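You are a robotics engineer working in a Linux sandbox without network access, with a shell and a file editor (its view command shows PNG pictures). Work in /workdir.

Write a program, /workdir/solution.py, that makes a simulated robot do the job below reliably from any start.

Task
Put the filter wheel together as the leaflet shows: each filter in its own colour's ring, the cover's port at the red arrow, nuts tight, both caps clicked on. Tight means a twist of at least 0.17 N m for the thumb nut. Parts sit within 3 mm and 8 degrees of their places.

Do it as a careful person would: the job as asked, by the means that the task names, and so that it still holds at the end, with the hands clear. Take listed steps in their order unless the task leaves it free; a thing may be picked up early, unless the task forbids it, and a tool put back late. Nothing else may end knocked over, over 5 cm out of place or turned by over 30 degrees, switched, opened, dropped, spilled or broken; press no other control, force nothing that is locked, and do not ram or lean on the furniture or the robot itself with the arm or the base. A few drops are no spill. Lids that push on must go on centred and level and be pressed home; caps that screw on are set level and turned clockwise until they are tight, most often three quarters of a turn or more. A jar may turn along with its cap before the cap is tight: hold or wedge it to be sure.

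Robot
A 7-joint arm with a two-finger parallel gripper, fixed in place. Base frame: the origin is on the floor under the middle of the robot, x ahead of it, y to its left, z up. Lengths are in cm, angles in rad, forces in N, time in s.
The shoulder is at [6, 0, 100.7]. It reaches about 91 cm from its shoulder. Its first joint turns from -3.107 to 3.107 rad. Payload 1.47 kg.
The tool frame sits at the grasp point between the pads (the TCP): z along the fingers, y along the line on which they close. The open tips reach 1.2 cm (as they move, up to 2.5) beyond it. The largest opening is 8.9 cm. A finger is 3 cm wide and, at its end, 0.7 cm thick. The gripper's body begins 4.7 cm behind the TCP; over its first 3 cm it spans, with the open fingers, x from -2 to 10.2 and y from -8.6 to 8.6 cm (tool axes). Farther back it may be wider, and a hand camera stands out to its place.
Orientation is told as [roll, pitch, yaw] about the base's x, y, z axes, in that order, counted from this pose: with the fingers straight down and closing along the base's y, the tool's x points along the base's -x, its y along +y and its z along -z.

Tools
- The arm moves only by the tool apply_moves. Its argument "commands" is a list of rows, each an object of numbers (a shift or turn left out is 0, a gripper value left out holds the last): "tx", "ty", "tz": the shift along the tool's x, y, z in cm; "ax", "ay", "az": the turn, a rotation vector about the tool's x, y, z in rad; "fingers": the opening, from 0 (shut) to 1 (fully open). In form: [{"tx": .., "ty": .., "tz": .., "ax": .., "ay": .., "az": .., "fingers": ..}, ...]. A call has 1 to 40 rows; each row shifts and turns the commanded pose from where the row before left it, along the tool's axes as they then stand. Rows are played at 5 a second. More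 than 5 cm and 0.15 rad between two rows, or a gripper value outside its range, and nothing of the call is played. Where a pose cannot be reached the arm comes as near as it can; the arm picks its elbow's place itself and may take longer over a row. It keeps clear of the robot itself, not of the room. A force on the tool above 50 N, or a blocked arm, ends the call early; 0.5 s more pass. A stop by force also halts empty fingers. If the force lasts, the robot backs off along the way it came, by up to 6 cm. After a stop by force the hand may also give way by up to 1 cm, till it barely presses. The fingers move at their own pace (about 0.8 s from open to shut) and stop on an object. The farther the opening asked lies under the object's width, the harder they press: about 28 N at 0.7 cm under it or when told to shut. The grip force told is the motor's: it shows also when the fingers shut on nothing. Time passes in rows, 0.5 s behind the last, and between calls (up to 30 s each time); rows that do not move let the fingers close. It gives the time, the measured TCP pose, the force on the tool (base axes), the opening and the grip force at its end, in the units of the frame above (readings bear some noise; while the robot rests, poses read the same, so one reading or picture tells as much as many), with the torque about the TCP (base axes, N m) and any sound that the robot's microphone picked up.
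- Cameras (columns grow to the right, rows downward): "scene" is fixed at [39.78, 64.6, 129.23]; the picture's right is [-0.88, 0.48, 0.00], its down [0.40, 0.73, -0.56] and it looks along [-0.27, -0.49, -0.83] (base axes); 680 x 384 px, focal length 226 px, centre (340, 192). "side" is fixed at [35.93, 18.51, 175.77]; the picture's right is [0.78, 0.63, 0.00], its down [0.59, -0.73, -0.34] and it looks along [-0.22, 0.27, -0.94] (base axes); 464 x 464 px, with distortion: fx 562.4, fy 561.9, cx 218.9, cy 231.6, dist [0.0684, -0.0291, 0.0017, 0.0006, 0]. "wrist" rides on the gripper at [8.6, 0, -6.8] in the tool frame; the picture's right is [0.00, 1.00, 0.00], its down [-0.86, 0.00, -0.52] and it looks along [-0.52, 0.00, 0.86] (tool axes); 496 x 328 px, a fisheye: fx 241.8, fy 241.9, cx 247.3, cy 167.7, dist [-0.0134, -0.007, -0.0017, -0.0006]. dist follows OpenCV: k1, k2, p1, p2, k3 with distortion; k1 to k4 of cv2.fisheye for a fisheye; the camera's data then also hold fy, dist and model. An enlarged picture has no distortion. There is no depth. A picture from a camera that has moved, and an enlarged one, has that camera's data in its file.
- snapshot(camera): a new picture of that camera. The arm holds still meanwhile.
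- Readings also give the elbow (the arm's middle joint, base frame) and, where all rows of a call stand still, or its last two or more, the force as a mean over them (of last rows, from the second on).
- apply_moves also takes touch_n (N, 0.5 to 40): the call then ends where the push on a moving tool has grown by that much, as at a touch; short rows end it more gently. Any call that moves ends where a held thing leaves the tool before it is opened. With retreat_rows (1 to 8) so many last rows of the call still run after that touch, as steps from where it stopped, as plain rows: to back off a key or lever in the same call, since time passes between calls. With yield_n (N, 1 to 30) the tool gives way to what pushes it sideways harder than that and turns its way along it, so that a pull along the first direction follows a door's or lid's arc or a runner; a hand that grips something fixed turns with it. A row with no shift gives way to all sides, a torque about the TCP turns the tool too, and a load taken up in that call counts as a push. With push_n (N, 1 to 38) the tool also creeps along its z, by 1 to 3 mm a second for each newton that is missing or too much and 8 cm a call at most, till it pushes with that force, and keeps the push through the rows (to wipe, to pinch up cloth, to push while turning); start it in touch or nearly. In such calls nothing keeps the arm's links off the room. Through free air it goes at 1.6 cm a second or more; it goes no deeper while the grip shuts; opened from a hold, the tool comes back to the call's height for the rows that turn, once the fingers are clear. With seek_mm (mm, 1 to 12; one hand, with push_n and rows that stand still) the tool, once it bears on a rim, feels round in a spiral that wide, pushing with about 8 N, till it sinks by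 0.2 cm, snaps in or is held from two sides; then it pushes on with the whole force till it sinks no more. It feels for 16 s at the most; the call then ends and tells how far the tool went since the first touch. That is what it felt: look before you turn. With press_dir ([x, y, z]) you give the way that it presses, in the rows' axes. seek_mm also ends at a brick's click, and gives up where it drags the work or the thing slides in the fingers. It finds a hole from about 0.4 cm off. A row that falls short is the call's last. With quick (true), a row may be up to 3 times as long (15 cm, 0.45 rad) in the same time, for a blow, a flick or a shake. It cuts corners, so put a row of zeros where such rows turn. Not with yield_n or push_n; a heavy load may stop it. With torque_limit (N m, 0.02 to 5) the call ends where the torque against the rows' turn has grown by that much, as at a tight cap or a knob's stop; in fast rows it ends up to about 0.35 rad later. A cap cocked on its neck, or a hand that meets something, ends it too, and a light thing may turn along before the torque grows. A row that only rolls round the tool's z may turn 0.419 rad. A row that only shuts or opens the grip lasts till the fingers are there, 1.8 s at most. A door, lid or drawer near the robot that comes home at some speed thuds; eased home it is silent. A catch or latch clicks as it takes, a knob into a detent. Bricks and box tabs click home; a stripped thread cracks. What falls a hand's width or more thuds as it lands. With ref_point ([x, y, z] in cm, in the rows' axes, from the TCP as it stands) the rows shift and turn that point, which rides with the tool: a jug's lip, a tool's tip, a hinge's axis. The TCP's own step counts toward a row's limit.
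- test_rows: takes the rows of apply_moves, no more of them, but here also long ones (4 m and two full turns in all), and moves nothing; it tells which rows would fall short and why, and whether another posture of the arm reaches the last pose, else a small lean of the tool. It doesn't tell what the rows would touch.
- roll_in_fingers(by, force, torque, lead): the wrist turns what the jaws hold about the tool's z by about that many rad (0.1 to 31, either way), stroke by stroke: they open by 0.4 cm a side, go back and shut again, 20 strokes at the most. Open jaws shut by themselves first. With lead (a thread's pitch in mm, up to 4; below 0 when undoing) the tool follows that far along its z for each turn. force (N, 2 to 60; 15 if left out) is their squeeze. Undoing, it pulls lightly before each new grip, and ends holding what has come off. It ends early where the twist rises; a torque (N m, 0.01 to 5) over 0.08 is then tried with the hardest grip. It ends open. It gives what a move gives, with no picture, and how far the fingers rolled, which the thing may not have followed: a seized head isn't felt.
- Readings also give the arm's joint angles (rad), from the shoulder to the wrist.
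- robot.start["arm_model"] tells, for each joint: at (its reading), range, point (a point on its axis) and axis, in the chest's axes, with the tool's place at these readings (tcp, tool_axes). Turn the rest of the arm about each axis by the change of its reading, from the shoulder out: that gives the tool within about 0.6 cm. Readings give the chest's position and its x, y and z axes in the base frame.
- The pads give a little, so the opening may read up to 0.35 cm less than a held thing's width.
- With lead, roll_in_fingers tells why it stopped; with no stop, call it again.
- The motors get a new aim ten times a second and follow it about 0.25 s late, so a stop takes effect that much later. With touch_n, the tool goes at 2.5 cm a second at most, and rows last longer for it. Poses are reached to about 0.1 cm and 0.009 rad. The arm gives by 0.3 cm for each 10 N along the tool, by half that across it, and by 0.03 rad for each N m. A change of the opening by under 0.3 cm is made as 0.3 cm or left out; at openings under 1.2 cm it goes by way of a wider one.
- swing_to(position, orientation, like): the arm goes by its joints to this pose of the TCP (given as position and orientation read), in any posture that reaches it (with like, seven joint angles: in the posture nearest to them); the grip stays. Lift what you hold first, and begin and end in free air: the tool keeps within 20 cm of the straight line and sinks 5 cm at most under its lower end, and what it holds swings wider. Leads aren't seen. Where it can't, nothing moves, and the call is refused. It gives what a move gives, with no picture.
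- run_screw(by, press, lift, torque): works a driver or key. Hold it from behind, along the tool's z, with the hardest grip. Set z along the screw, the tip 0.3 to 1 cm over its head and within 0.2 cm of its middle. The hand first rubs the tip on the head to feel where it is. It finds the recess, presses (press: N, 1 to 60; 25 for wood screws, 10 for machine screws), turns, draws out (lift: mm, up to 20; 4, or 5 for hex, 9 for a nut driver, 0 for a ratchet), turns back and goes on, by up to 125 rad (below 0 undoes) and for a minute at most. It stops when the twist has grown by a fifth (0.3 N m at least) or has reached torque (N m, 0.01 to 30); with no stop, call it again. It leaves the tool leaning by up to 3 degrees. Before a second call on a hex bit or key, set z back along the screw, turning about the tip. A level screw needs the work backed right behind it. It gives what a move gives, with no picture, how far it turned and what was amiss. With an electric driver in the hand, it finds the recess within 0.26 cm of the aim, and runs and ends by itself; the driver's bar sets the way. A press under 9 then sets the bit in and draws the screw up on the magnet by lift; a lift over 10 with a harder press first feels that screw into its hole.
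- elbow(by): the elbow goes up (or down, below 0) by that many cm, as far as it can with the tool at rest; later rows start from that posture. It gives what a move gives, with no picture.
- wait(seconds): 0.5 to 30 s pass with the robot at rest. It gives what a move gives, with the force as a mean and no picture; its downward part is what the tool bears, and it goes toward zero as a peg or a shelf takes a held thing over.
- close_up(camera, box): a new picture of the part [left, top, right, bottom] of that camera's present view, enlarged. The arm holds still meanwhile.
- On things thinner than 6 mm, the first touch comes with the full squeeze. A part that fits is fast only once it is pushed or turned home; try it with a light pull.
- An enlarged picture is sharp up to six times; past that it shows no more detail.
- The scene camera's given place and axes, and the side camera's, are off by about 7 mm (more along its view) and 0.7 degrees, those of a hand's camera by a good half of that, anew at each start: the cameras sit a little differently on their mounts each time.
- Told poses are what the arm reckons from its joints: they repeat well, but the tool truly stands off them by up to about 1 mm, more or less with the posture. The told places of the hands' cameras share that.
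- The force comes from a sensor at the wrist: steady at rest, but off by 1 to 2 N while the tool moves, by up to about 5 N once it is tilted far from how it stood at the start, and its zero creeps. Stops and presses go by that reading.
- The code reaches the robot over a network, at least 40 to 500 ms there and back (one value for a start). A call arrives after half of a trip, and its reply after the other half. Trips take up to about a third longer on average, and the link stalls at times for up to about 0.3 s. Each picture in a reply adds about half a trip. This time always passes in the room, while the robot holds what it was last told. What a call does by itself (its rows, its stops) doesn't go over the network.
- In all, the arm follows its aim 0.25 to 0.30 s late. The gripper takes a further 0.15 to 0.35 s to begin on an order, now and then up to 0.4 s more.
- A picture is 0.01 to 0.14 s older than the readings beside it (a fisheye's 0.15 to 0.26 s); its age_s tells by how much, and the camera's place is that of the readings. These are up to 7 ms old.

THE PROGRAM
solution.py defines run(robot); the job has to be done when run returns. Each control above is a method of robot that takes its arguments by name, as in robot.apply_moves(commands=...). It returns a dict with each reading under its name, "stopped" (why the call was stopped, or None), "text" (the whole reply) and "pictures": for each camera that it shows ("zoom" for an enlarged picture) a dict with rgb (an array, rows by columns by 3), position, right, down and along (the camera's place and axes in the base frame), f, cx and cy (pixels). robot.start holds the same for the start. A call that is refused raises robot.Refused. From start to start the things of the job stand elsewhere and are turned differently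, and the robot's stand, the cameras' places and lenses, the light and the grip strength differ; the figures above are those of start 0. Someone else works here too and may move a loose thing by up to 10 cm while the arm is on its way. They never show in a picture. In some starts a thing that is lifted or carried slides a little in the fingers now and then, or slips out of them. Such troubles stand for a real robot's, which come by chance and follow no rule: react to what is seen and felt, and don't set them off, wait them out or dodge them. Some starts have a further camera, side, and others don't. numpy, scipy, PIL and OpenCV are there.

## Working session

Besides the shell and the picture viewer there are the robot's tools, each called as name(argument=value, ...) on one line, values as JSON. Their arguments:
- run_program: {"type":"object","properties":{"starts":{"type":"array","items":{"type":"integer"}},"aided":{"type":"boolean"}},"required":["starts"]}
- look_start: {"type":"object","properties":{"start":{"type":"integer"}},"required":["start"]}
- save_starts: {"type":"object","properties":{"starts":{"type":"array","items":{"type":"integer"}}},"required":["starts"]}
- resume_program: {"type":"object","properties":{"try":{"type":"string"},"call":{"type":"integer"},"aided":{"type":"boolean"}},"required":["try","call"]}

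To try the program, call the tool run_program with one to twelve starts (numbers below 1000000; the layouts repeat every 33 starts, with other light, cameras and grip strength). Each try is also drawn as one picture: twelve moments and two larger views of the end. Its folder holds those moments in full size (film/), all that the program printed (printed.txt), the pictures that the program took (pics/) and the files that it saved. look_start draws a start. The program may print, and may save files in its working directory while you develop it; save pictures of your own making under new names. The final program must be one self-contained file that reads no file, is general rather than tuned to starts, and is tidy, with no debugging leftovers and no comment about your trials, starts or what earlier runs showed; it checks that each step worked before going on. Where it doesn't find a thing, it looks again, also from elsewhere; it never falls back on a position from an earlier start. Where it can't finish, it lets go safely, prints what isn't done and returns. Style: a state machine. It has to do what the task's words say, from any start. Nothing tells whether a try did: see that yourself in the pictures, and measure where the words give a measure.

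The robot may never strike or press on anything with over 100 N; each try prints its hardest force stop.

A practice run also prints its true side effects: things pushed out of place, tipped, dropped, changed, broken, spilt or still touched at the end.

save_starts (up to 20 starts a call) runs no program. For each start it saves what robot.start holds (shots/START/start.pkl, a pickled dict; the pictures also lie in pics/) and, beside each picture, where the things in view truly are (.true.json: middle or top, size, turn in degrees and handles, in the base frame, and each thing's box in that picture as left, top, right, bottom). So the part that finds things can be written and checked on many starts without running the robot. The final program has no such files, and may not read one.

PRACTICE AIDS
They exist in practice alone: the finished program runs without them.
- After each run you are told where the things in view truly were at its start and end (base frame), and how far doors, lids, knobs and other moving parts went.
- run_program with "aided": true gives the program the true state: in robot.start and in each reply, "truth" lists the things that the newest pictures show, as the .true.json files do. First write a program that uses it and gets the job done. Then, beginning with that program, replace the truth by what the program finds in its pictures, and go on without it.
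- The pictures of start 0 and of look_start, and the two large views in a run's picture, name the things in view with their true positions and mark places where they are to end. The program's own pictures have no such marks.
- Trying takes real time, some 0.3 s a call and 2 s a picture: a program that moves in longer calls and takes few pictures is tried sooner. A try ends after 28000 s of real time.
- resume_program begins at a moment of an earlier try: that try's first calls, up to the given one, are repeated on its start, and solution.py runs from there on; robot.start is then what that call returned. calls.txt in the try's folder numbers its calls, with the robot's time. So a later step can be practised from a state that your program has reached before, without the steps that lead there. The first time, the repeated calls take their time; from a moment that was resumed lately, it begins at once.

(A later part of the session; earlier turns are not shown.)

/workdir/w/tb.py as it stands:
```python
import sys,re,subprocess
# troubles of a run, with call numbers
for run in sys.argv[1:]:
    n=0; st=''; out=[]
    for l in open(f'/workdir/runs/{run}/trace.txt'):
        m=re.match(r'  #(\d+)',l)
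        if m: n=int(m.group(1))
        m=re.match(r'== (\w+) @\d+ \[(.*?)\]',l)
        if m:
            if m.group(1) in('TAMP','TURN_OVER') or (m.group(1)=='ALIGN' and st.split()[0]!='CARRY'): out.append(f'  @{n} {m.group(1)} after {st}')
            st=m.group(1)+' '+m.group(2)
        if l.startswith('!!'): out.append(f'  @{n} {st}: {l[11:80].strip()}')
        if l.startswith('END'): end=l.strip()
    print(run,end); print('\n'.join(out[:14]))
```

run_program(starts=[88,99,116,117,118,119,122,124,126,127,129,131], aided=true)

```text
start 88: the program ran to its end; ended at 1091 s after 413 calls; force stops 0; side effects: none; picture: runs/025_start88/film.png
truly, at the start (base frame, cm): filter wheel base middle [26.5, 45.5, 78.6], turned -84.0 degrees; filter disc middle [2.2, 41.4, 75.0], turned 70.0 degrees; camera filter middle [45.1, 54.7, 74.7], turned 141.0 degrees; camera filter middle [45.6, 45.6, 74.7], turned -13.0 degrees; camera filter middle [62.8, 35.9, 74.7], turned -85.0 degrees; camera filter middle [52.9, 57.3, 74.7], turned -45.0 degrees; camera filter middle [42.7, 40.1, 74.7], turned 111.0 degrees; camera filter middle [38.9, 54.0, 74.7], turned -11.0 degrees; wheel cover middle [1.6, 61.4, 77.1], turned -176.0 degrees; shaft cap middle [43.6, 60.2, 74.6], turned 133.0 degrees; thumb nut middle [32.5, 61.3, 74.7], turned 21.0 degrees; thumb nut middle [51.3, 50.2, 74.7], turned -130.0 degrees; dust cap middle [40.0, 66.8, 74.6], turned 107.0 degrees
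truly, at the end (base frame, cm): filter wheel base middle [26.5, 45.5, 78.6], turned -84.0 degrees; filter disc middle [26.5, 45.5, 79.4], turned -85.0 degrees; camera filter middle [22.1, 45.1, 79.3], turned 137.0 degrees; camera filter middle [24.6, 41.4, 79.3], turned -17.0 degrees; camera filter middle [29.1, 41.8, 79.3], turned -90.0 degrees; camera filter middle [31.0, 45.9, 79.3], turned -36.0 degrees; camera filter middle [28.3, 49.6, 79.3], turned 99.0 degrees; camera filter middle [23.9, 49.2, 79.3], turned -16.0 degrees; wheel cover middle [26.5, 45.4, 81.1], turned -84.0 degrees; shaft cap middle [26.5, 45.5, 81.0], turned 130.0 degrees; thumb nut middle [27.3, 37.0, 83.1], turned 34.0 degrees; thumb nut middle [25.6, 53.9, 83.1], turned -84.0 degrees; dust cap middle [22.0, 45.0, 83.8], turned 103.0 degrees; leaflet middle [21.3, 83.5, 87.3], turned -7.0 degrees
filter 1: the part is not where it was
filter 2: the part has slipped out of the fingers
The filter wheel is put together.

start 99: the program ran to its end; ended at 855 s after 309 calls; force stops 0; side effects: none; picture: runs/025_start99/film.png
truly, at the start (base frame, cm): filter wheel base middle [13.7, 43.4, 78.6], turned 1.0 degrees; filter disc middle [-14.8, 36.6, 75.0], turned -89.0 degrees; camera filter middle [32.7, 42.2, 74.7], turned -4.0 degrees; camera filter middle [30.7, 33.2, 74.7], turned 74.0 degrees; camera filter middle [53.5, 38.9, 74.7], turned 174.0 degrees; camera filter middle [39.7, 43.4, 74.7], turned 20.0 degrees; camera filter middle [36.2, 35.7, 74.7], turned -112.0 degrees; camera filter middle [17.6, 30.5, 74.7], turned 109.0 degrees; wheel cover middle [-8.7, 54.6, 77.1], turned 1.0 degrees; shaft cap middle [31.6, 50.6, 74.6], turned -60.0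 degrees; thumb nut middle [35.9, 49.5, 74.7], turned -7.0 degrees; thumb nut middle [42.8, 57.8, 74.7], turned 2.0 degrees; dust cap middle [28.3, 57.7, 74.6], turned -79.0 degrees; leaflet middle [4.8, 77.8, 87.3], turned 12.0 degrees
truly, at the end (base frame, cm): filter wheel base middle [13.7, 43.4, 78.6], turned 2.0 degrees; filter disc middle [13.7, 43.4, 79.4], turned 1.0 degrees; camera filter middle [13.7, 38.9, 79.3], turned -2.0 degrees; camera filter middle [17.6, 41.2, 79.3], turned 74.0 degrees; camera filter middle [17.6, 45.7, 79.3], turned 175.0 degrees; camera filter middle [13.6, 47.9, 79.3], turned 21.0 degrees; camera filter middle [9.7, 45.6, 79.3], turned -81.0 degrees; camera filter middle [9.8, 41.1, 79.3], turned 112.0 degrees; wheel cover middle [13.7, 43.4, 81.1], turned 1.0 degrees; shaft cap middle [13.7, 43.4, 81.0], turned -58.0 degrees; thumb nut middle [22.2, 43.6, 83.1], turned 21.0 degrees; thumb nut middle [5.2, 43.1, 83.1], turned 61.0 degrees; dust cap middle [13.8, 38.9, 83.8], turned -78.0 degrees; leaflet middle [4.8, 77.8, 87.3], turned 12.0 degrees
The filter wheel is put together.

start 116: the program ran to its end; ended at 1064 s after 363 calls; force stops 0; side effects: none; picture: runs/025_start116/film.png
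truly, at the start (base frame, cm): filter wheel base middle [12.8, 44.4, 78.6], turned 99.0 degrees; filter disc middle [-6.4, 35.2, 75.0], turned 167.0 degrees; camera filter middle [29.0, 31.5, 74.7], turned 104.0 degrees; camera filter middle [19.5, 28.7, 74.7], turned 60.0 degrees; camera filter middle [47.2, 28.0, 74.7], turned 132.0 degrees; camera filter middle [44.2, 36.3, 74.7], turned 119.0 degrees; camera filter middle [40.4, 47.3, 74.7], turned -37.0 degrees; camera filter middle [27.7, 41.5, 74.7], turned -175.0 degrees; wheel cover middle [-12.7, 53.7, 77.1], turned 0.0 degrees; shaft cap middle [16.4, 59.3, 74.6], turned -56.0 degrees; thumb nut middle [36.5, 56.4, 74.7], turned -111.0 degrees; thumb nut middle [46.5, 48.4, 74.7], turned 132.0 degrees; dust cap middle [34.7, 63.9, 74.6], turned -125.0 degrees
truly, at the end (base frame, cm): filter wheel base middle [12.8, 44.4, 78.6], turned 99.0 degrees; filter disc middle [12.8, 44.4, 79.4], turned 99.0 degrees; camera filter middle [17.3, 45.1, 79.3], turned 103.0 degrees; camera filter middle [14.5, 48.6, 79.3], turned 55.0 degrees; camera filter middle [10.0, 47.9, 79.3], turned 132.0 degrees; camera filter middle [8.4, 43.7, 79.3], turned 118.0 degrees; camera filter middle [11.2, 40.2, 79.3], turned -37.0 degrees; camera filter middle [15.7, 40.9, 79.3], turned -175.0 degrees; wheel cover middle [12.8, 44.4, 81.1], turned 99.0 degrees; shaft cap middle [12.8, 44.4, 81.0], turned -57.0 degrees; thumb nut middle [11.4, 52.8, 83.1], turned -83.0 degrees; thumb nut middle [14.1, 36.0, 83.1], turned 177.0 degrees; dust cap middle [17.3, 45.1, 83.8], turned -127.0 degrees; leaflet middle [3.3, 76.7, 87.3], turned -8.0 degrees
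The filter wheel is put together.

start 117: the program ran to its end; ended at 1068 s after 329 calls; force stops 0; side effects: none; picture: runs/025_start117/film.png
truly, at the start (base frame, cm): filter wheel base middle [24.0, 45.5, 78.6], turned 0.0 degrees; filter disc middle [4.1, 35.7, 75.0], turned -93.0 degrees; camera filter middle [44.8, 43.7, 74.7], turned -90.0 degrees; camera filter middle [31.8, 31.7, 74.7], turned -65.0 degrees; camera filter middle [55.4, 32.7, 74.7], turned 42.0 degrees; camera filter middle [53.5, 55.3, 74.7], turned -135.0 degrees; camera filter middle [43.9, 37.2, 74.7], turned -10.0 degrees; camera filter middle [41.9, 52.3, 74.7], turned 15.0 degrees; wheel cover middle [-7.8, 56.6, 77.1], turned 97.0 degrees; shaft cap middle [38.7, 45.9, 74.6], turned -48.0 degrees; thumb nut middle [44.6, 58.8, 74.7], turned -123.0 degrees; thumb nut middle [47.6, 54.0, 74.7], turned -170.0 degrees; dust cap middle [38.2, 59.8, 74.6], turned 38.0 degrees
truly, at the end (base frame, cm): filter wheel base middle [24.0, 45.4, 78.6], turned 0.0 degrees; filter disc middle [24.0, 45.4, 79.4], turned 0.0 degrees; camera filter middle [24.0, 40.9, 79.3], turned -90.0 degrees; camera filter middle [27.9, 43.2, 79.3], turned -66.0 degrees; camera filter middle [27.9, 47.7, 79.3], turned 43.0 degrees; camera filter middle [24.0, 50.0, 79.3], turned -134.0 degrees; camera filter middle [20.1, 47.7, 79.3], turned -9.0 degrees; camera filter middle [20.1, 43.2, 79.3], turned 16.0 degrees; wheel cover middle [24.0, 45.3, 81.1], turned 1.0 degrees; shaft cap middle [24.0, 45.4, 81.0], turned -46.0 degrees; thumb nut middle [15.5, 45.3, 83.1], turned -69.0 degrees; thumb nut middle [32.5, 45.4, 83.1], turned -142.0 degrees; dust cap middle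 [24.1, 40.8, 83.8], turned 39.0 degrees; leaflet middle [24.6, 78.7, 87.3], turned 2.0 degrees
filter 1: the part is not where it was
The filter wheel is put together.

start 118: the program ran to its end; ended at 1022 s after 333 calls; force stops 0; side effects: none; picture: runs/025_start118/film.png
truly, at the start (base frame, cm): filter wheel base middle [16.2, 46.7, 78.6], turned -103.0 degrees; filter disc middle [-4.0, 35.0, 75.0], turned -69.0 degrees; camera filter middle [40.0, 42.8, 74.7], turned -123.0 degrees; camera filter middle [36.8, 37.1, 74.7], turned -69.0 degrees; camera filter middle [48.7, 38.7, 74.7], turned -93.0 degrees; camera filter middle [48.0, 51.8, 74.7], turned -70.0 degrees; camera filter middle [36.1, 31.6, 74.7], turned -99.0 degrees; camera filter middle [31.1, 41.6, 74.7], turned -9.0 degrees; wheel cover middle [-6.7, 58.1, 77.1], turned 6.0 degrees; shaft cap middle [31.4, 48.5, 74.6], turned -10.0 degrees; thumb nut middle [30.8, 57.1, 74.7], turned -15.0 degrees; thumb nut middle [55.9, 41.8, 74.7], turned 143.0 degrees; dust cap middle [40.7, 50.6, 74.6], turned 118.0 degrees; leaflet middle [3.1, 80.3, 87.3], turned -2.0 degrees
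truly, at the end (base frame, cm): filter wheel base middle [16.1, 46.7, 78.6], turned -103.0 degrees; filter disc middle [16.1, 46.7, 79.4], turned -102.0 degrees; camera filter middle [11.7, 47.7, 79.3], turned -125.0 degrees; camera filter middle [13.1, 43.4, 79.3], turned -70.0 degrees; camera filter middle [17.5, 42.4, 79.3], turned -95.0 degrees; camera filter middle [20.5, 45.7, 79.3], turned -72.0 degrees; camera filter middle [19.2, 50.1, 79.3], turned -102.0 degrees; camera filter middle [14.8, 51.0, 79.3], turned -12.0 degrees; wheel cover middle [16.2, 46.7, 81.1], turned -103.0 degrees; shaft cap middle [16.1, 46.7, 81.0], turned -12.0 degrees; thumb nut middle [14.3, 38.4, 83.1], turned 17.0 degrees; thumb nut middle [18.0, 55.0, 83.1], turned -155.0 degrees; dust cap middle [11.8, 47.7, 83.8], turned 116.0 degrees; leaflet middle [3.1, 80.3, 87.3], turned -2.0 degrees
disc onto the shaft: the part is not where it was
The filter wheel is put together.

start 119: the program ran to its end; ended at 986 s after 330 calls; force stops 0; side effects: none; picture: runs/025_start119/film.png
truly, at the start (base frame, cm): filter wheel base middle [13.8, 52.2, 78.6], turned -2.0 degrees; filter disc middle [-7.7, 41.0, 75.0], turned 83.0 degrees; camera filter middle [37.5, 59.7, 74.7], turned 39.0 degrees; camera filter middle [16.6, 35.1, 74.7], turned 81.0 degrees; camera filter middle [45.6, 45.8, 74.7], turned -12.0 degrees; camera filter middle [50.8, 47.3, 74.7], turned -110.0 degrees; camera filter middle [21.8, 33.6, 74.7], turned -41.0 degrees; camera filter middle [29.5, 46.8, 74.7], turned 100.0 degrees; wheel cover middle [-12.8, 59.8, 77.1], turned 9.0 degrees; shaft cap middle [28.5, 54.9, 74.6], turned 34.0 degrees; thumb nut middle [34.8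, 43.9, 74.7], turned 7.0 degrees; thumb nut middle [35.4, 65.5, 74.7], turned 80.0 degrees; dust cap middle [22.8, 65.6, 74.6], turned 40.0 degrees
truly, at the end (base frame, cm): filter wheel base middle [13.8, 52.2, 78.6], turned -1.0 degrees; filter disc middle [13.8, 52.1, 79.4], turned -4.0 degrees; camera filter middle [13.5, 47.6, 79.3], turned 36.0 degrees; camera filter middle [17.5, 49.6, 79.3], turned 79.0 degrees; camera filter middle [17.8, 54.2, 79.3], turned -16.0 degrees; camera filter middle [14.1, 56.7, 79.3], turned -113.0 degrees; camera filter middle [10.0, 54.6, 79.3], turned -35.0 degrees; camera filter middle [9.7, 50.2, 79.3], turned 146.0 degrees; wheel cover middle [13.7, 52.2, 81.1], turned -1.0 degrees; shaft cap middle [13.8, 52.2, 81.0], turned 31.0 degrees; thumb nut middle [22.3, 51.9, 83.1], turned 38.0 degrees; thumb nut middle [5.3, 52.4, 83.1], turned 125.0 degrees; dust cap middle [13.6, 47.7, 83.8], turned 39.0 degrees; leaflet middle [2.4, 85.0, 87.3], turned -1.0 degrees
The filter wheel is put together.

start 122: the program ran to its end; ended at 1140 s after 419 calls; force stops 0; side effects: none; picture: runs/025_start122/film.png
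truly, at the start (base frame, cm): filter wheel base middle [12.2, 50.3, 78.6], turned -176.0 degrees; filter disc middle [-11.6, 50.8, 75.0], turned -176.0 degrees; camera filter middle [41.3, 53.9, 74.7], turned 75.0 degrees; camera filter middle [28.9, 49.0, 74.7], turned -147.0 degrees; camera filter middle [45.7, 48.9, 74.7], turned -16.0 degrees; camera filter middle [48.1, 54.6, 74.7], turned -43.0 degrees; camera filter middle [35.8, 45.5, 74.7], turned -176.0 degrees; camera filter middle [33.8, 55.6, 74.7], turned 135.0 degrees; wheel cover middle [-5.5, 70.4, 77.1], turned -11.0 degrees; shaft cap middle [28.1, 68.6, 74.6], turned -138.0 degrees; thumb nut middle [38.2, 66.3, 74.7], turned 18.0 degrees; thumb nut middle [36.8, 77.4, 74.7], turned 155.0 degrees; dust cap middle [19.2, 71.1, 74.6], turned -159.0 degrees
truly, at the end (base frame, cm): filter wheel base middle [12.2, 50.3, 78.6], turned -176.0 degrees; filter disc middle [12.1, 50.3, 79.4], turned -176.0 degrees; camera filter middle [11.8, 54.8, 79.3], turned 88.0 degrees; camera filter middle [8.0, 52.3, 79.3], turned -110.0 degrees; camera filter middle [8.3, 47.8, 79.3], turned 19.0 degrees; camera filter middle [12.4, 45.9, 79.3], turned -38.0 degrees; camera filter middle [16.1, 48.4, 79.3], turned -175.0 degrees; camera filter middle [15.9, 52.8, 79.3], turned 139.0 degrees; wheel cover middle [12.1, 50.3, 81.1], turned -176.0 degrees; shaft cap middle [12.2, 50.3, 81.0], turned -134.0 degrees; thumb nut middle [20.6, 50.8, 83.1], turned 60.0 degrees; thumb nut middle [3.7, 49.7, 83.1], turned -154.0 degrees; dust cap middle [11.7, 54.7, 83.8], turned -154.0 degrees; leaflet middle [16.9, 92.6, 87.3], turned -4.0 degrees
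thumb nut 2: the part has slipped out of the fingers
The filter wheel is put together.

start 124: the program ran to its end; ended at 1279 s after 348 calls; force stops 0; side effects: none; picture: runs/025_start124/film.png
truly, at the start (base frame, cm): filter wheel base middle [8.0, 46.8, 78.6], turned 3.0 degrees; filter disc middle [-14.1, 36.8, 75.0], turned -94.0 degrees; camera filter middle [31.1, 43.9, 74.7], turned 110.0 degrees; camera filter middle [16.4, 34.8, 74.7], turned -23.0 degrees; camera filter middle [38.6, 34.9, 74.7], turned -157.0 degrees; camera filter middle [37.4, 53.3, 74.7], turned 162.0 degrees; camera filter middle [27.7, 36.8, 74.7], turned -168.0 degrees; camera filter middle [18.1, 59.1, 74.7], turned -178.0 degrees; wheel cover middle [-17.0, 57.2, 77.1], turned -149.0 degrees; shaft cap middle [24.7, 54.2, 74.6], turned 16.0 degrees; thumb nut middle [28.6, 61.9, 74.7], turned 46.0 degrees; thumb nut middle [36.5, 66.2, 74.7], turned -81.0 degrees; dust cap middle [11.5, 66.0, 74.6], turned -10.0 degrees
truly, at the end (base frame, cm): filter wheel base middle [8.0, 46.7, 78.6], turned 3.0 degrees; filter disc middle [8.0, 46.7, 79.4], turned 4.0 degrees; camera filter middle [8.3, 42.3, 79.3], turned 114.0 degrees; camera filter middle [12.0, 44.7, 79.3], turned -19.0 degrees; camera filter middle [11.8, 49.2, 79.3], turned -123.0 degrees; camera filter middle [7.7, 51.3, 79.3], turned 166.0 degrees; camera filter middle [4.0, 48.7, 79.3], turned -136.0 degrees; camera filter middle [4.3, 44.3, 79.3], turned -175.0 degrees; wheel cover middle [8.0, 46.8, 81.1], turned 3.0 degrees; shaft cap middle [8.0, 46.7, 81.0], turned 18.0 degrees; thumb nut middle [16.5, 47.2, 83.1], turned 74.0 degrees; thumb nut middle [-0.5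, 46.2, 83.1], turned -30.0 degrees; dust cap middle [8.2, 42.3, 83.8], turned -8.0 degrees; leaflet middle [6.3, 82.5, 87.3], turned -5.0 degrees
disc onto the shaft: the part has slipped out of the fingers
The filter wheel is put together.

start 126: the program ran to its end; ended at 1174 s after 365 calls; force stops 0; side effects: none; picture: runs/025_start126/film.png
truly, at the start (base frame, cm): filter wheel base middle [18.7, 49.0, 78.6], turned -3.0 degrees; filter disc middle [-3.6, 39.0, 75.0], turned 22.0 degrees; camera filter middle [44.3, 52.3, 74.7], turned -25.0 degrees; camera filter middle [25.8, 33.6, 74.7], turned -112.0 degrees; camera filter middle [45.6, 33.3, 74.7], turned 78.0 degrees; camera filter middle [38.4, 37.7, 74.7], turned 169.0 degrees; camera filter middle [33.6, 34.8, 74.7], turned -90.0 degrees; camera filter middle [37.8, 47.9, 74.7], turned 110.0 degrees; wheel cover middle [-6.9, 63.4, 77.1], turned 7.0 degrees; shaft cap middle [32.6, 56.7, 74.6], turned -9.0 degrees; thumb nut middle [39.6, 58.9, 74.7], turned -52.0 degrees; thumb nut middle [46.0, 61.0, 74.7], turned 54.0 degrees; dust cap middle [26.1, 64.1, 74.6], turned 87.0 degrees; leaflet middle [29.6, 81.6, 87.3], turned 0.0 degrees
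truly, at the end (base frame, cm): filter wheel base middle [18.7, 49.0, 78.6], turned -2.0 degrees; filter disc middle [18.7, 49.0, 79.4], turned -4.0 degrees; camera filter middle [18.3, 44.5, 79.3], turned -27.0 degrees; camera filter middle [22.4, 46.4, 79.3], turned -116.0 degrees; camera filter middle [22.8, 51.0, 79.3], turned 73.0 degrees; camera filter middle [19.0, 53.4, 79.3], turned 167.0 degrees; camera filter middle [15.0, 51.6, 79.3], turned -72.0 degrees; camera filter middle [14.6, 47.0, 79.3], turned 135.0 degrees; wheel cover middle [18.6, 49.0, 81.1], turned -2.0 degrees; shaft cap middle [18.7, 49.0, 81.0], turned -11.0 degrees; thumb nut middle [27.2, 48.6, 83.1], turned -14.0 degrees; thumb nut middle [10.2, 49.3, 83.1], turned 109.0 degrees; dust cap middle [18.5, 44.5, 83.8], turned 84.0 degrees; leaflet middle [29.6, 81.6, 87.3], turned 0.0 degrees
disc onto the shaft: the part is not where it was
cover: the part has slipped out of the fingers
The filter wheel is put together.

start 127: the program ran to its end; ended at 919 s after 312 calls; force stops 0; side effects: none; picture: runs/025_start127/film.png
truly, at the start (base frame, cm): filter wheel base middle [13.3, 46.7, 78.6], turned 3.0 degrees; filter disc middle [-14.4, 33.4, 75.0], turned 156.0 degrees; camera filter middle [36.6, 31.9, 74.7], turned 31.0 degrees; camera filter middle [17.7, 34.4, 74.7], turned 88.0 degrees; camera filter middle [34.5, 48.4, 74.7], turned 11.0 degrees; camera filter middle [44.1, 54.4, 74.7], turned -156.0 degrees; camera filter middle [28.1, 32.9, 74.7], turned -2.0 degrees; camera filter middle [18.4, 28.1, 74.7], turned 80.0 degrees; wheel cover middle [-13.6, 55.2, 77.1], turned 13.0 degrees; shaft cap middle [29.6, 41.6, 74.6], turned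 -9.0 degrees; thumb nut middle [32.5, 54.2, 74.7], turned -79.0 degrees; thumb nut middle [28.2, 45.5, 74.7], turned 1.0 degrees; dust cap middle [24.8, 61.2, 74.6], turned -159.0 degrees
truly, at the end (base frame, cm): filter wheel base middle [13.3, 46.6, 78.6], turned 3.0 degrees; filter disc middle [13.3, 46.6, 79.4], turned 3.0 degrees; camera filter middle [13.5, 42.2, 79.3], turned 35.0 degrees; camera filter middle [17.2, 44.6, 79.3], turned 81.0 degrees; camera filter middle [17.1, 49.1, 79.3], turned 14.0 degrees; camera filter middle [13.0, 51.2, 79.3], turned -152.0 degrees; camera filter middle [9.2, 48.7, 79.3], turned 21.0 degrees; camera filter middle [9.5, 44.2, 79.3], turned 94.0 degrees; wheel cover middle [13.3, 46.7, 81.1], turned 3.0 degrees; shaft cap middle [13.3, 46.6, 81.0], turned -6.0 degrees; thumb nut middle [21.8, 47.1, 83.1], turned -46.0 degrees; thumb nut middle [4.8, 46.2, 83.1], turned 80.0 degrees; dust cap middle [13.5, 42.2, 83.8], turned -156.0 degrees; leaflet middle [20.5, 77.5, 87.3], turned 3.0 degrees
The filter wheel is put together.

start 129: the program ran to its end; ended at 1040 s after 352 calls; force stops 0; side effects: none; picture: runs/025_start129/film.png
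truly, at the start (base frame, cm): filter wheel base middle [24.2, 52.3, 78.6], turned -88.0 degrees; filter disc middle [2.1, 34.4, 75.0], turned 17.0 degrees; camera filter middle [51.6, 39.3, 74.7], turned -29.0 degrees; camera filter middle [28.9, 33.3, 74.7], turned 35.0 degrees; camera filter middle [58.9, 42.1, 74.7], turned 90.0 degrees; camera filter middle [49.1, 46.9, 74.7], turned -37.0 degrees; camera filter middle [36.6, 31.0, 74.7], turned -150.0 degrees; camera filter middle [41.2, 37.4, 74.7], turned 71.0 degrees; wheel cover middle [0.0, 55.5, 77.1], turned -16.0 degrees; shaft cap middle [41.7, 43.3, 74.6], turned -101.0 degrees; thumb nut middle [51.6, 52.9, 74.7], turned 104.0 degrees; thumb nut middle [61.9, 51.8, 74.7], turned 60.0 degrees; dust cap middle [46.4, 65.3, 74.6], turned -152.0 degrees; leaflet middle [18.0, 80.4, 87.3], turned 5.0 degrees
truly, at the end (base frame, cm): filter wheel base middle [24.2, 52.3, 78.6], turned -88.0 degrees; filter disc middle [24.2, 52.3, 79.4], turned -89.0 degrees; camera filter middle [19.7, 52.3, 79.3], turned -27.0 degrees; camera filter middle [22.0, 48.4, 79.3], turned 36.0 degrees; camera filter middle [26.4, 48.5, 79.3], turned 91.0 degrees; camera filter middle [28.7, 52.4, 79.3], turned -36.0 degrees; camera filter middle [26.3, 56.3, 79.3], turned -150.0 degrees; camera filter middle [21.8, 56.2, 79.3], turned 74.0 degrees; wheel cover middle [24.2, 52.3, 81.1], turned -88.0 degrees; shaft cap middle [24.2, 52.3, 81.0], turned -98.0 degrees; thumb nut middle [24.5, 43.8, 83.1], turned 145.0 degrees; thumb nut middle [23.8, 60.8, 83.1], turned 100.0 degrees; dust cap middle [19.7, 52.1, 83.8], turned -148.0 degrees; leaflet middle [18.0, 80.4, 87.3], turned 5.0 degrees
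The filter wheel is put together.

start 131: the program ran to its end; ended at 1085 s after 343 calls; force stops 0; side effects: none; picture: runs/025_start131/film.png
truly, at the start (base frame, cm): filter wheel base middle [19.0, 42.9, 78.6], turned -3.0 degrees; filter disc middle [-7.1, 34.8, 75.0], turned 143.0 degrees; camera filter middle [32.7, 30.8, 74.7], turned 14.0 degrees; camera filter middle [26.4, 29.6, 74.7], turned -107.0 degrees; camera filter middle [54.3, 43.9, 74.7], turned 12.0 degrees; camera filter middle [47.8, 50.8, 74.7], turned 111.0 degrees; camera filter middle [33.3, 39.2, 74.7], turned 4.0 degrees; camera filter middle [35.2, 45.3, 74.7], turned -55.0 degrees; wheel cover middle [-2.8, 53.7, 77.1], turned -1.0 degrees; shaft cap middle [27.4, 54.2, 74.6], turned -20.0 degrees; thumb nut middle [48.4, 45.3, 74.7], turned 127.0 degrees; thumb nut middle [42.7, 49.1, 74.7], turned -63.0 degrees; dust cap middle [37.8, 55.9, 74.6], turned 4.0 degrees; leaflet middle [22.7, 73.4, 87.3], turned -2.0 degrees
truly, at the end (base frame, cm): filter wheel base middle [19.0, 42.9, 78.6], turned -3.0 degrees; filter disc middle [19.0, 42.9, 79.4], turned -4.0 degrees; camera filter middle [18.7, 38.4, 79.3], turned 11.0 degrees; camera filter middle [22.8, 40.3, 79.3], turned -112.0 degrees; camera filter middle [23.1, 44.9, 79.3], turned 9.0 degrees; camera filter middle [19.3, 47.4, 79.3], turned 110.0 degrees; camera filter middle [15.3, 45.4, 79.3], turned 60.0 degrees; camera filter middle [14.9, 40.9, 79.3], turned -38.0 degrees; wheel cover middle [19.0, 42.9, 81.1], turned -3.0 degrees; shaft cap middle [19.0, 42.9, 81.0], turned -23.0 degrees; thumb nut middle [10.5, 43.3, 83.1], turned -169.0 degrees; thumb nut middle [27.4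, 42.4, 83.1], turned -25.0 degrees; dust cap middle [18.7, 38.4, 83.8], turned 2.0 degrees; leaflet middle [22.7, 73.4, 87.3], turned -2.0 degrees
The filter wheel is put together.
```

```bash
cd /workdir; python3 w/tb.py $(ls runs | grep '^025'); ls runs/025_start88; for r in runs/025*; do echo $r $(grep -o "heard: [a-z ]*" $r/trace.txt | sort | uniq -c | tr '\n' ' ') $(grep -c "leant on" $r/trace.txt); grep roll_in $r/trace.txt | sed -E "s/.*'by': ([0-9]+)[^,]*,.*'torque': ([0-9.]+).*rolled: ([0-9.]+)', 'strokes: ([0-9]+)'(.*twist)?.*/\1@\2:\3\5/; s/, 'stopped: the twist/T/" | tr '\n' ' '; echo; done
```

```text
025_start116 END real 1784s calls 363

025_start117 END real 1612s calls 329
  @91 GRASP filter 1: the part is not where it was
025_start118 END real 1658s calls 333
  @54 GRASP disc onto the shaft: the part is not where it was
025_start119 END real 1575s calls 330

025_start122 END real 1825s calls 419
  @337 CARRY thumb nut 2: the part has slipped out of the fingers
025_start124 END real 1942s calls 348
  @51 GRASP disc onto the shaft: the part has slipped out of the fingers
025_start126 END real 1847s calls 365
  @51 GRASP disc onto the shaft: the part is not where it was
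  @221 CARRY cover: the part has slipped out of the fingers
025_start127 END real 1543s calls 312

025_start129 END real 1656s calls 352

025_start131 END real 1657s calls 343

025_start88 END real 1753s calls 413
  @119 GRASP filter 1: the part is not where it was
  @168 CARRY filter 2: the part has slipped out of the fingers
025_start99 END real 1463s calls 309

calls.txt
film
film.png
log.pkl
pics
printed.txt
solution.py
states
trace.txt
runs/025_start116 2 heard: snap 0
31@0.25:17.104 20@0.25:16.93 7@0.25:5.934T 7@0.25:6.999 7@0.215:0.175T 7@0.215:0.175T 31@0.25:16.581 17@0.25:16.93 7@0.25:0.192T 7@0.25:1.047T 
runs/025_start117 2 heard: snap 0
31@0.25:17.104 20@0.25:16.022T 7@0.25:0.279T 31@0.25:16.93 22@0.25:16.93 7@0.25:0.175T 7@0.25:0.349T 
runs/025_start118 2 heard: snap 0
31@0.25:16.057 26@0.25:17.104 8@0.25:1.588T 9@0.25:6.004T 31@0.25:17.104 26@0.25:16.93 11@0.25:0.175T 9@0.25:0.297T 
runs/025_start119 2 heard: snap 0
31@0.25:16.93 28@0.25:16.93 10@0.25:0.297T 12@0.25:0.017T 31@0.25:16.93 23@0.25:16.93 8@0.25:0.175T 9@0.25:0.367T 
runs/025_start122 2 heard: snap 0
31@0.25:17.104 22@0.25:16.04T 7@0.25:0.017T 31@0.25:16.93 21@0.25:16.93 7@0.25:1.082T 9@0.25:4.747T 
runs/025_start124 2 heard: snap 0
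31@0.25:16.93 20@0.25:16.93 7@0.25:6.999 7@0.215:5.376 7@0.185:0.017T 7@0.185:0.017T 31@0.25:16.93 22@0.25:16.93 7@0.25:2.426T 8@0.25:8.063 7@0.215:0.017T 7@0.215:0.017T 
runs/025_start126 2 heard: snap 0
31@0.25:17.104 21@0.25:16.93 7@0.25:0.175T 7@0.25:0.297T 31@0.25:16.93 19@0.25:16.93 7@0.25:0.192T 7@0.25:6.999 7@0.215:4.398T 7@0.215:0.384T 
runs/025_start127 2 heard: snap 0
31@0.25:17.104 20@0.25:16.93 7@0.25:0.297T 7@0.25:0.367T 31@0.25:16.93 20@0.25:16.93 7@0.25:5.463T 7@0.25:0.524T 
runs/025_start129 2 heard: snap 0
31@0.25:16.93 21@0.25:16.93 7@0.25:1.03T 7@0.25:6.213T 31@0.25:17.104 24@0.25:16.93 7@0.25:0.192T 7@0.25:1.379T 
runs/025_start131 2 heard: snap 0
31@0.25:17.104 20@0.25:16.93 7@0.25:0.175T 7@0.25:0.367T 31@0.25:16.93 23@0.25:16.93 7@0.25:1.082T 7@0.25:7.051 8@0.215:0.297T 8@0.215:0.017T 
runs/025_start88 2 heard: snap 0
31@0.25:16.93 23@0.25:16.755 8@0.25:0.279T 7@0.25:0.175T 31@0.25:17.104 21@0.25:16.93 7@0.25:0.297T 7@0.25:0.524T 
runs/025_start99 2 heard: snap 0
31@0.25:16.93 21@0.25:16.04T 7@0.25:0.017T 31@0.25:16.93 22@0.25:16.93 7@0.25:0.175T 7@0.25:0.367T 
```

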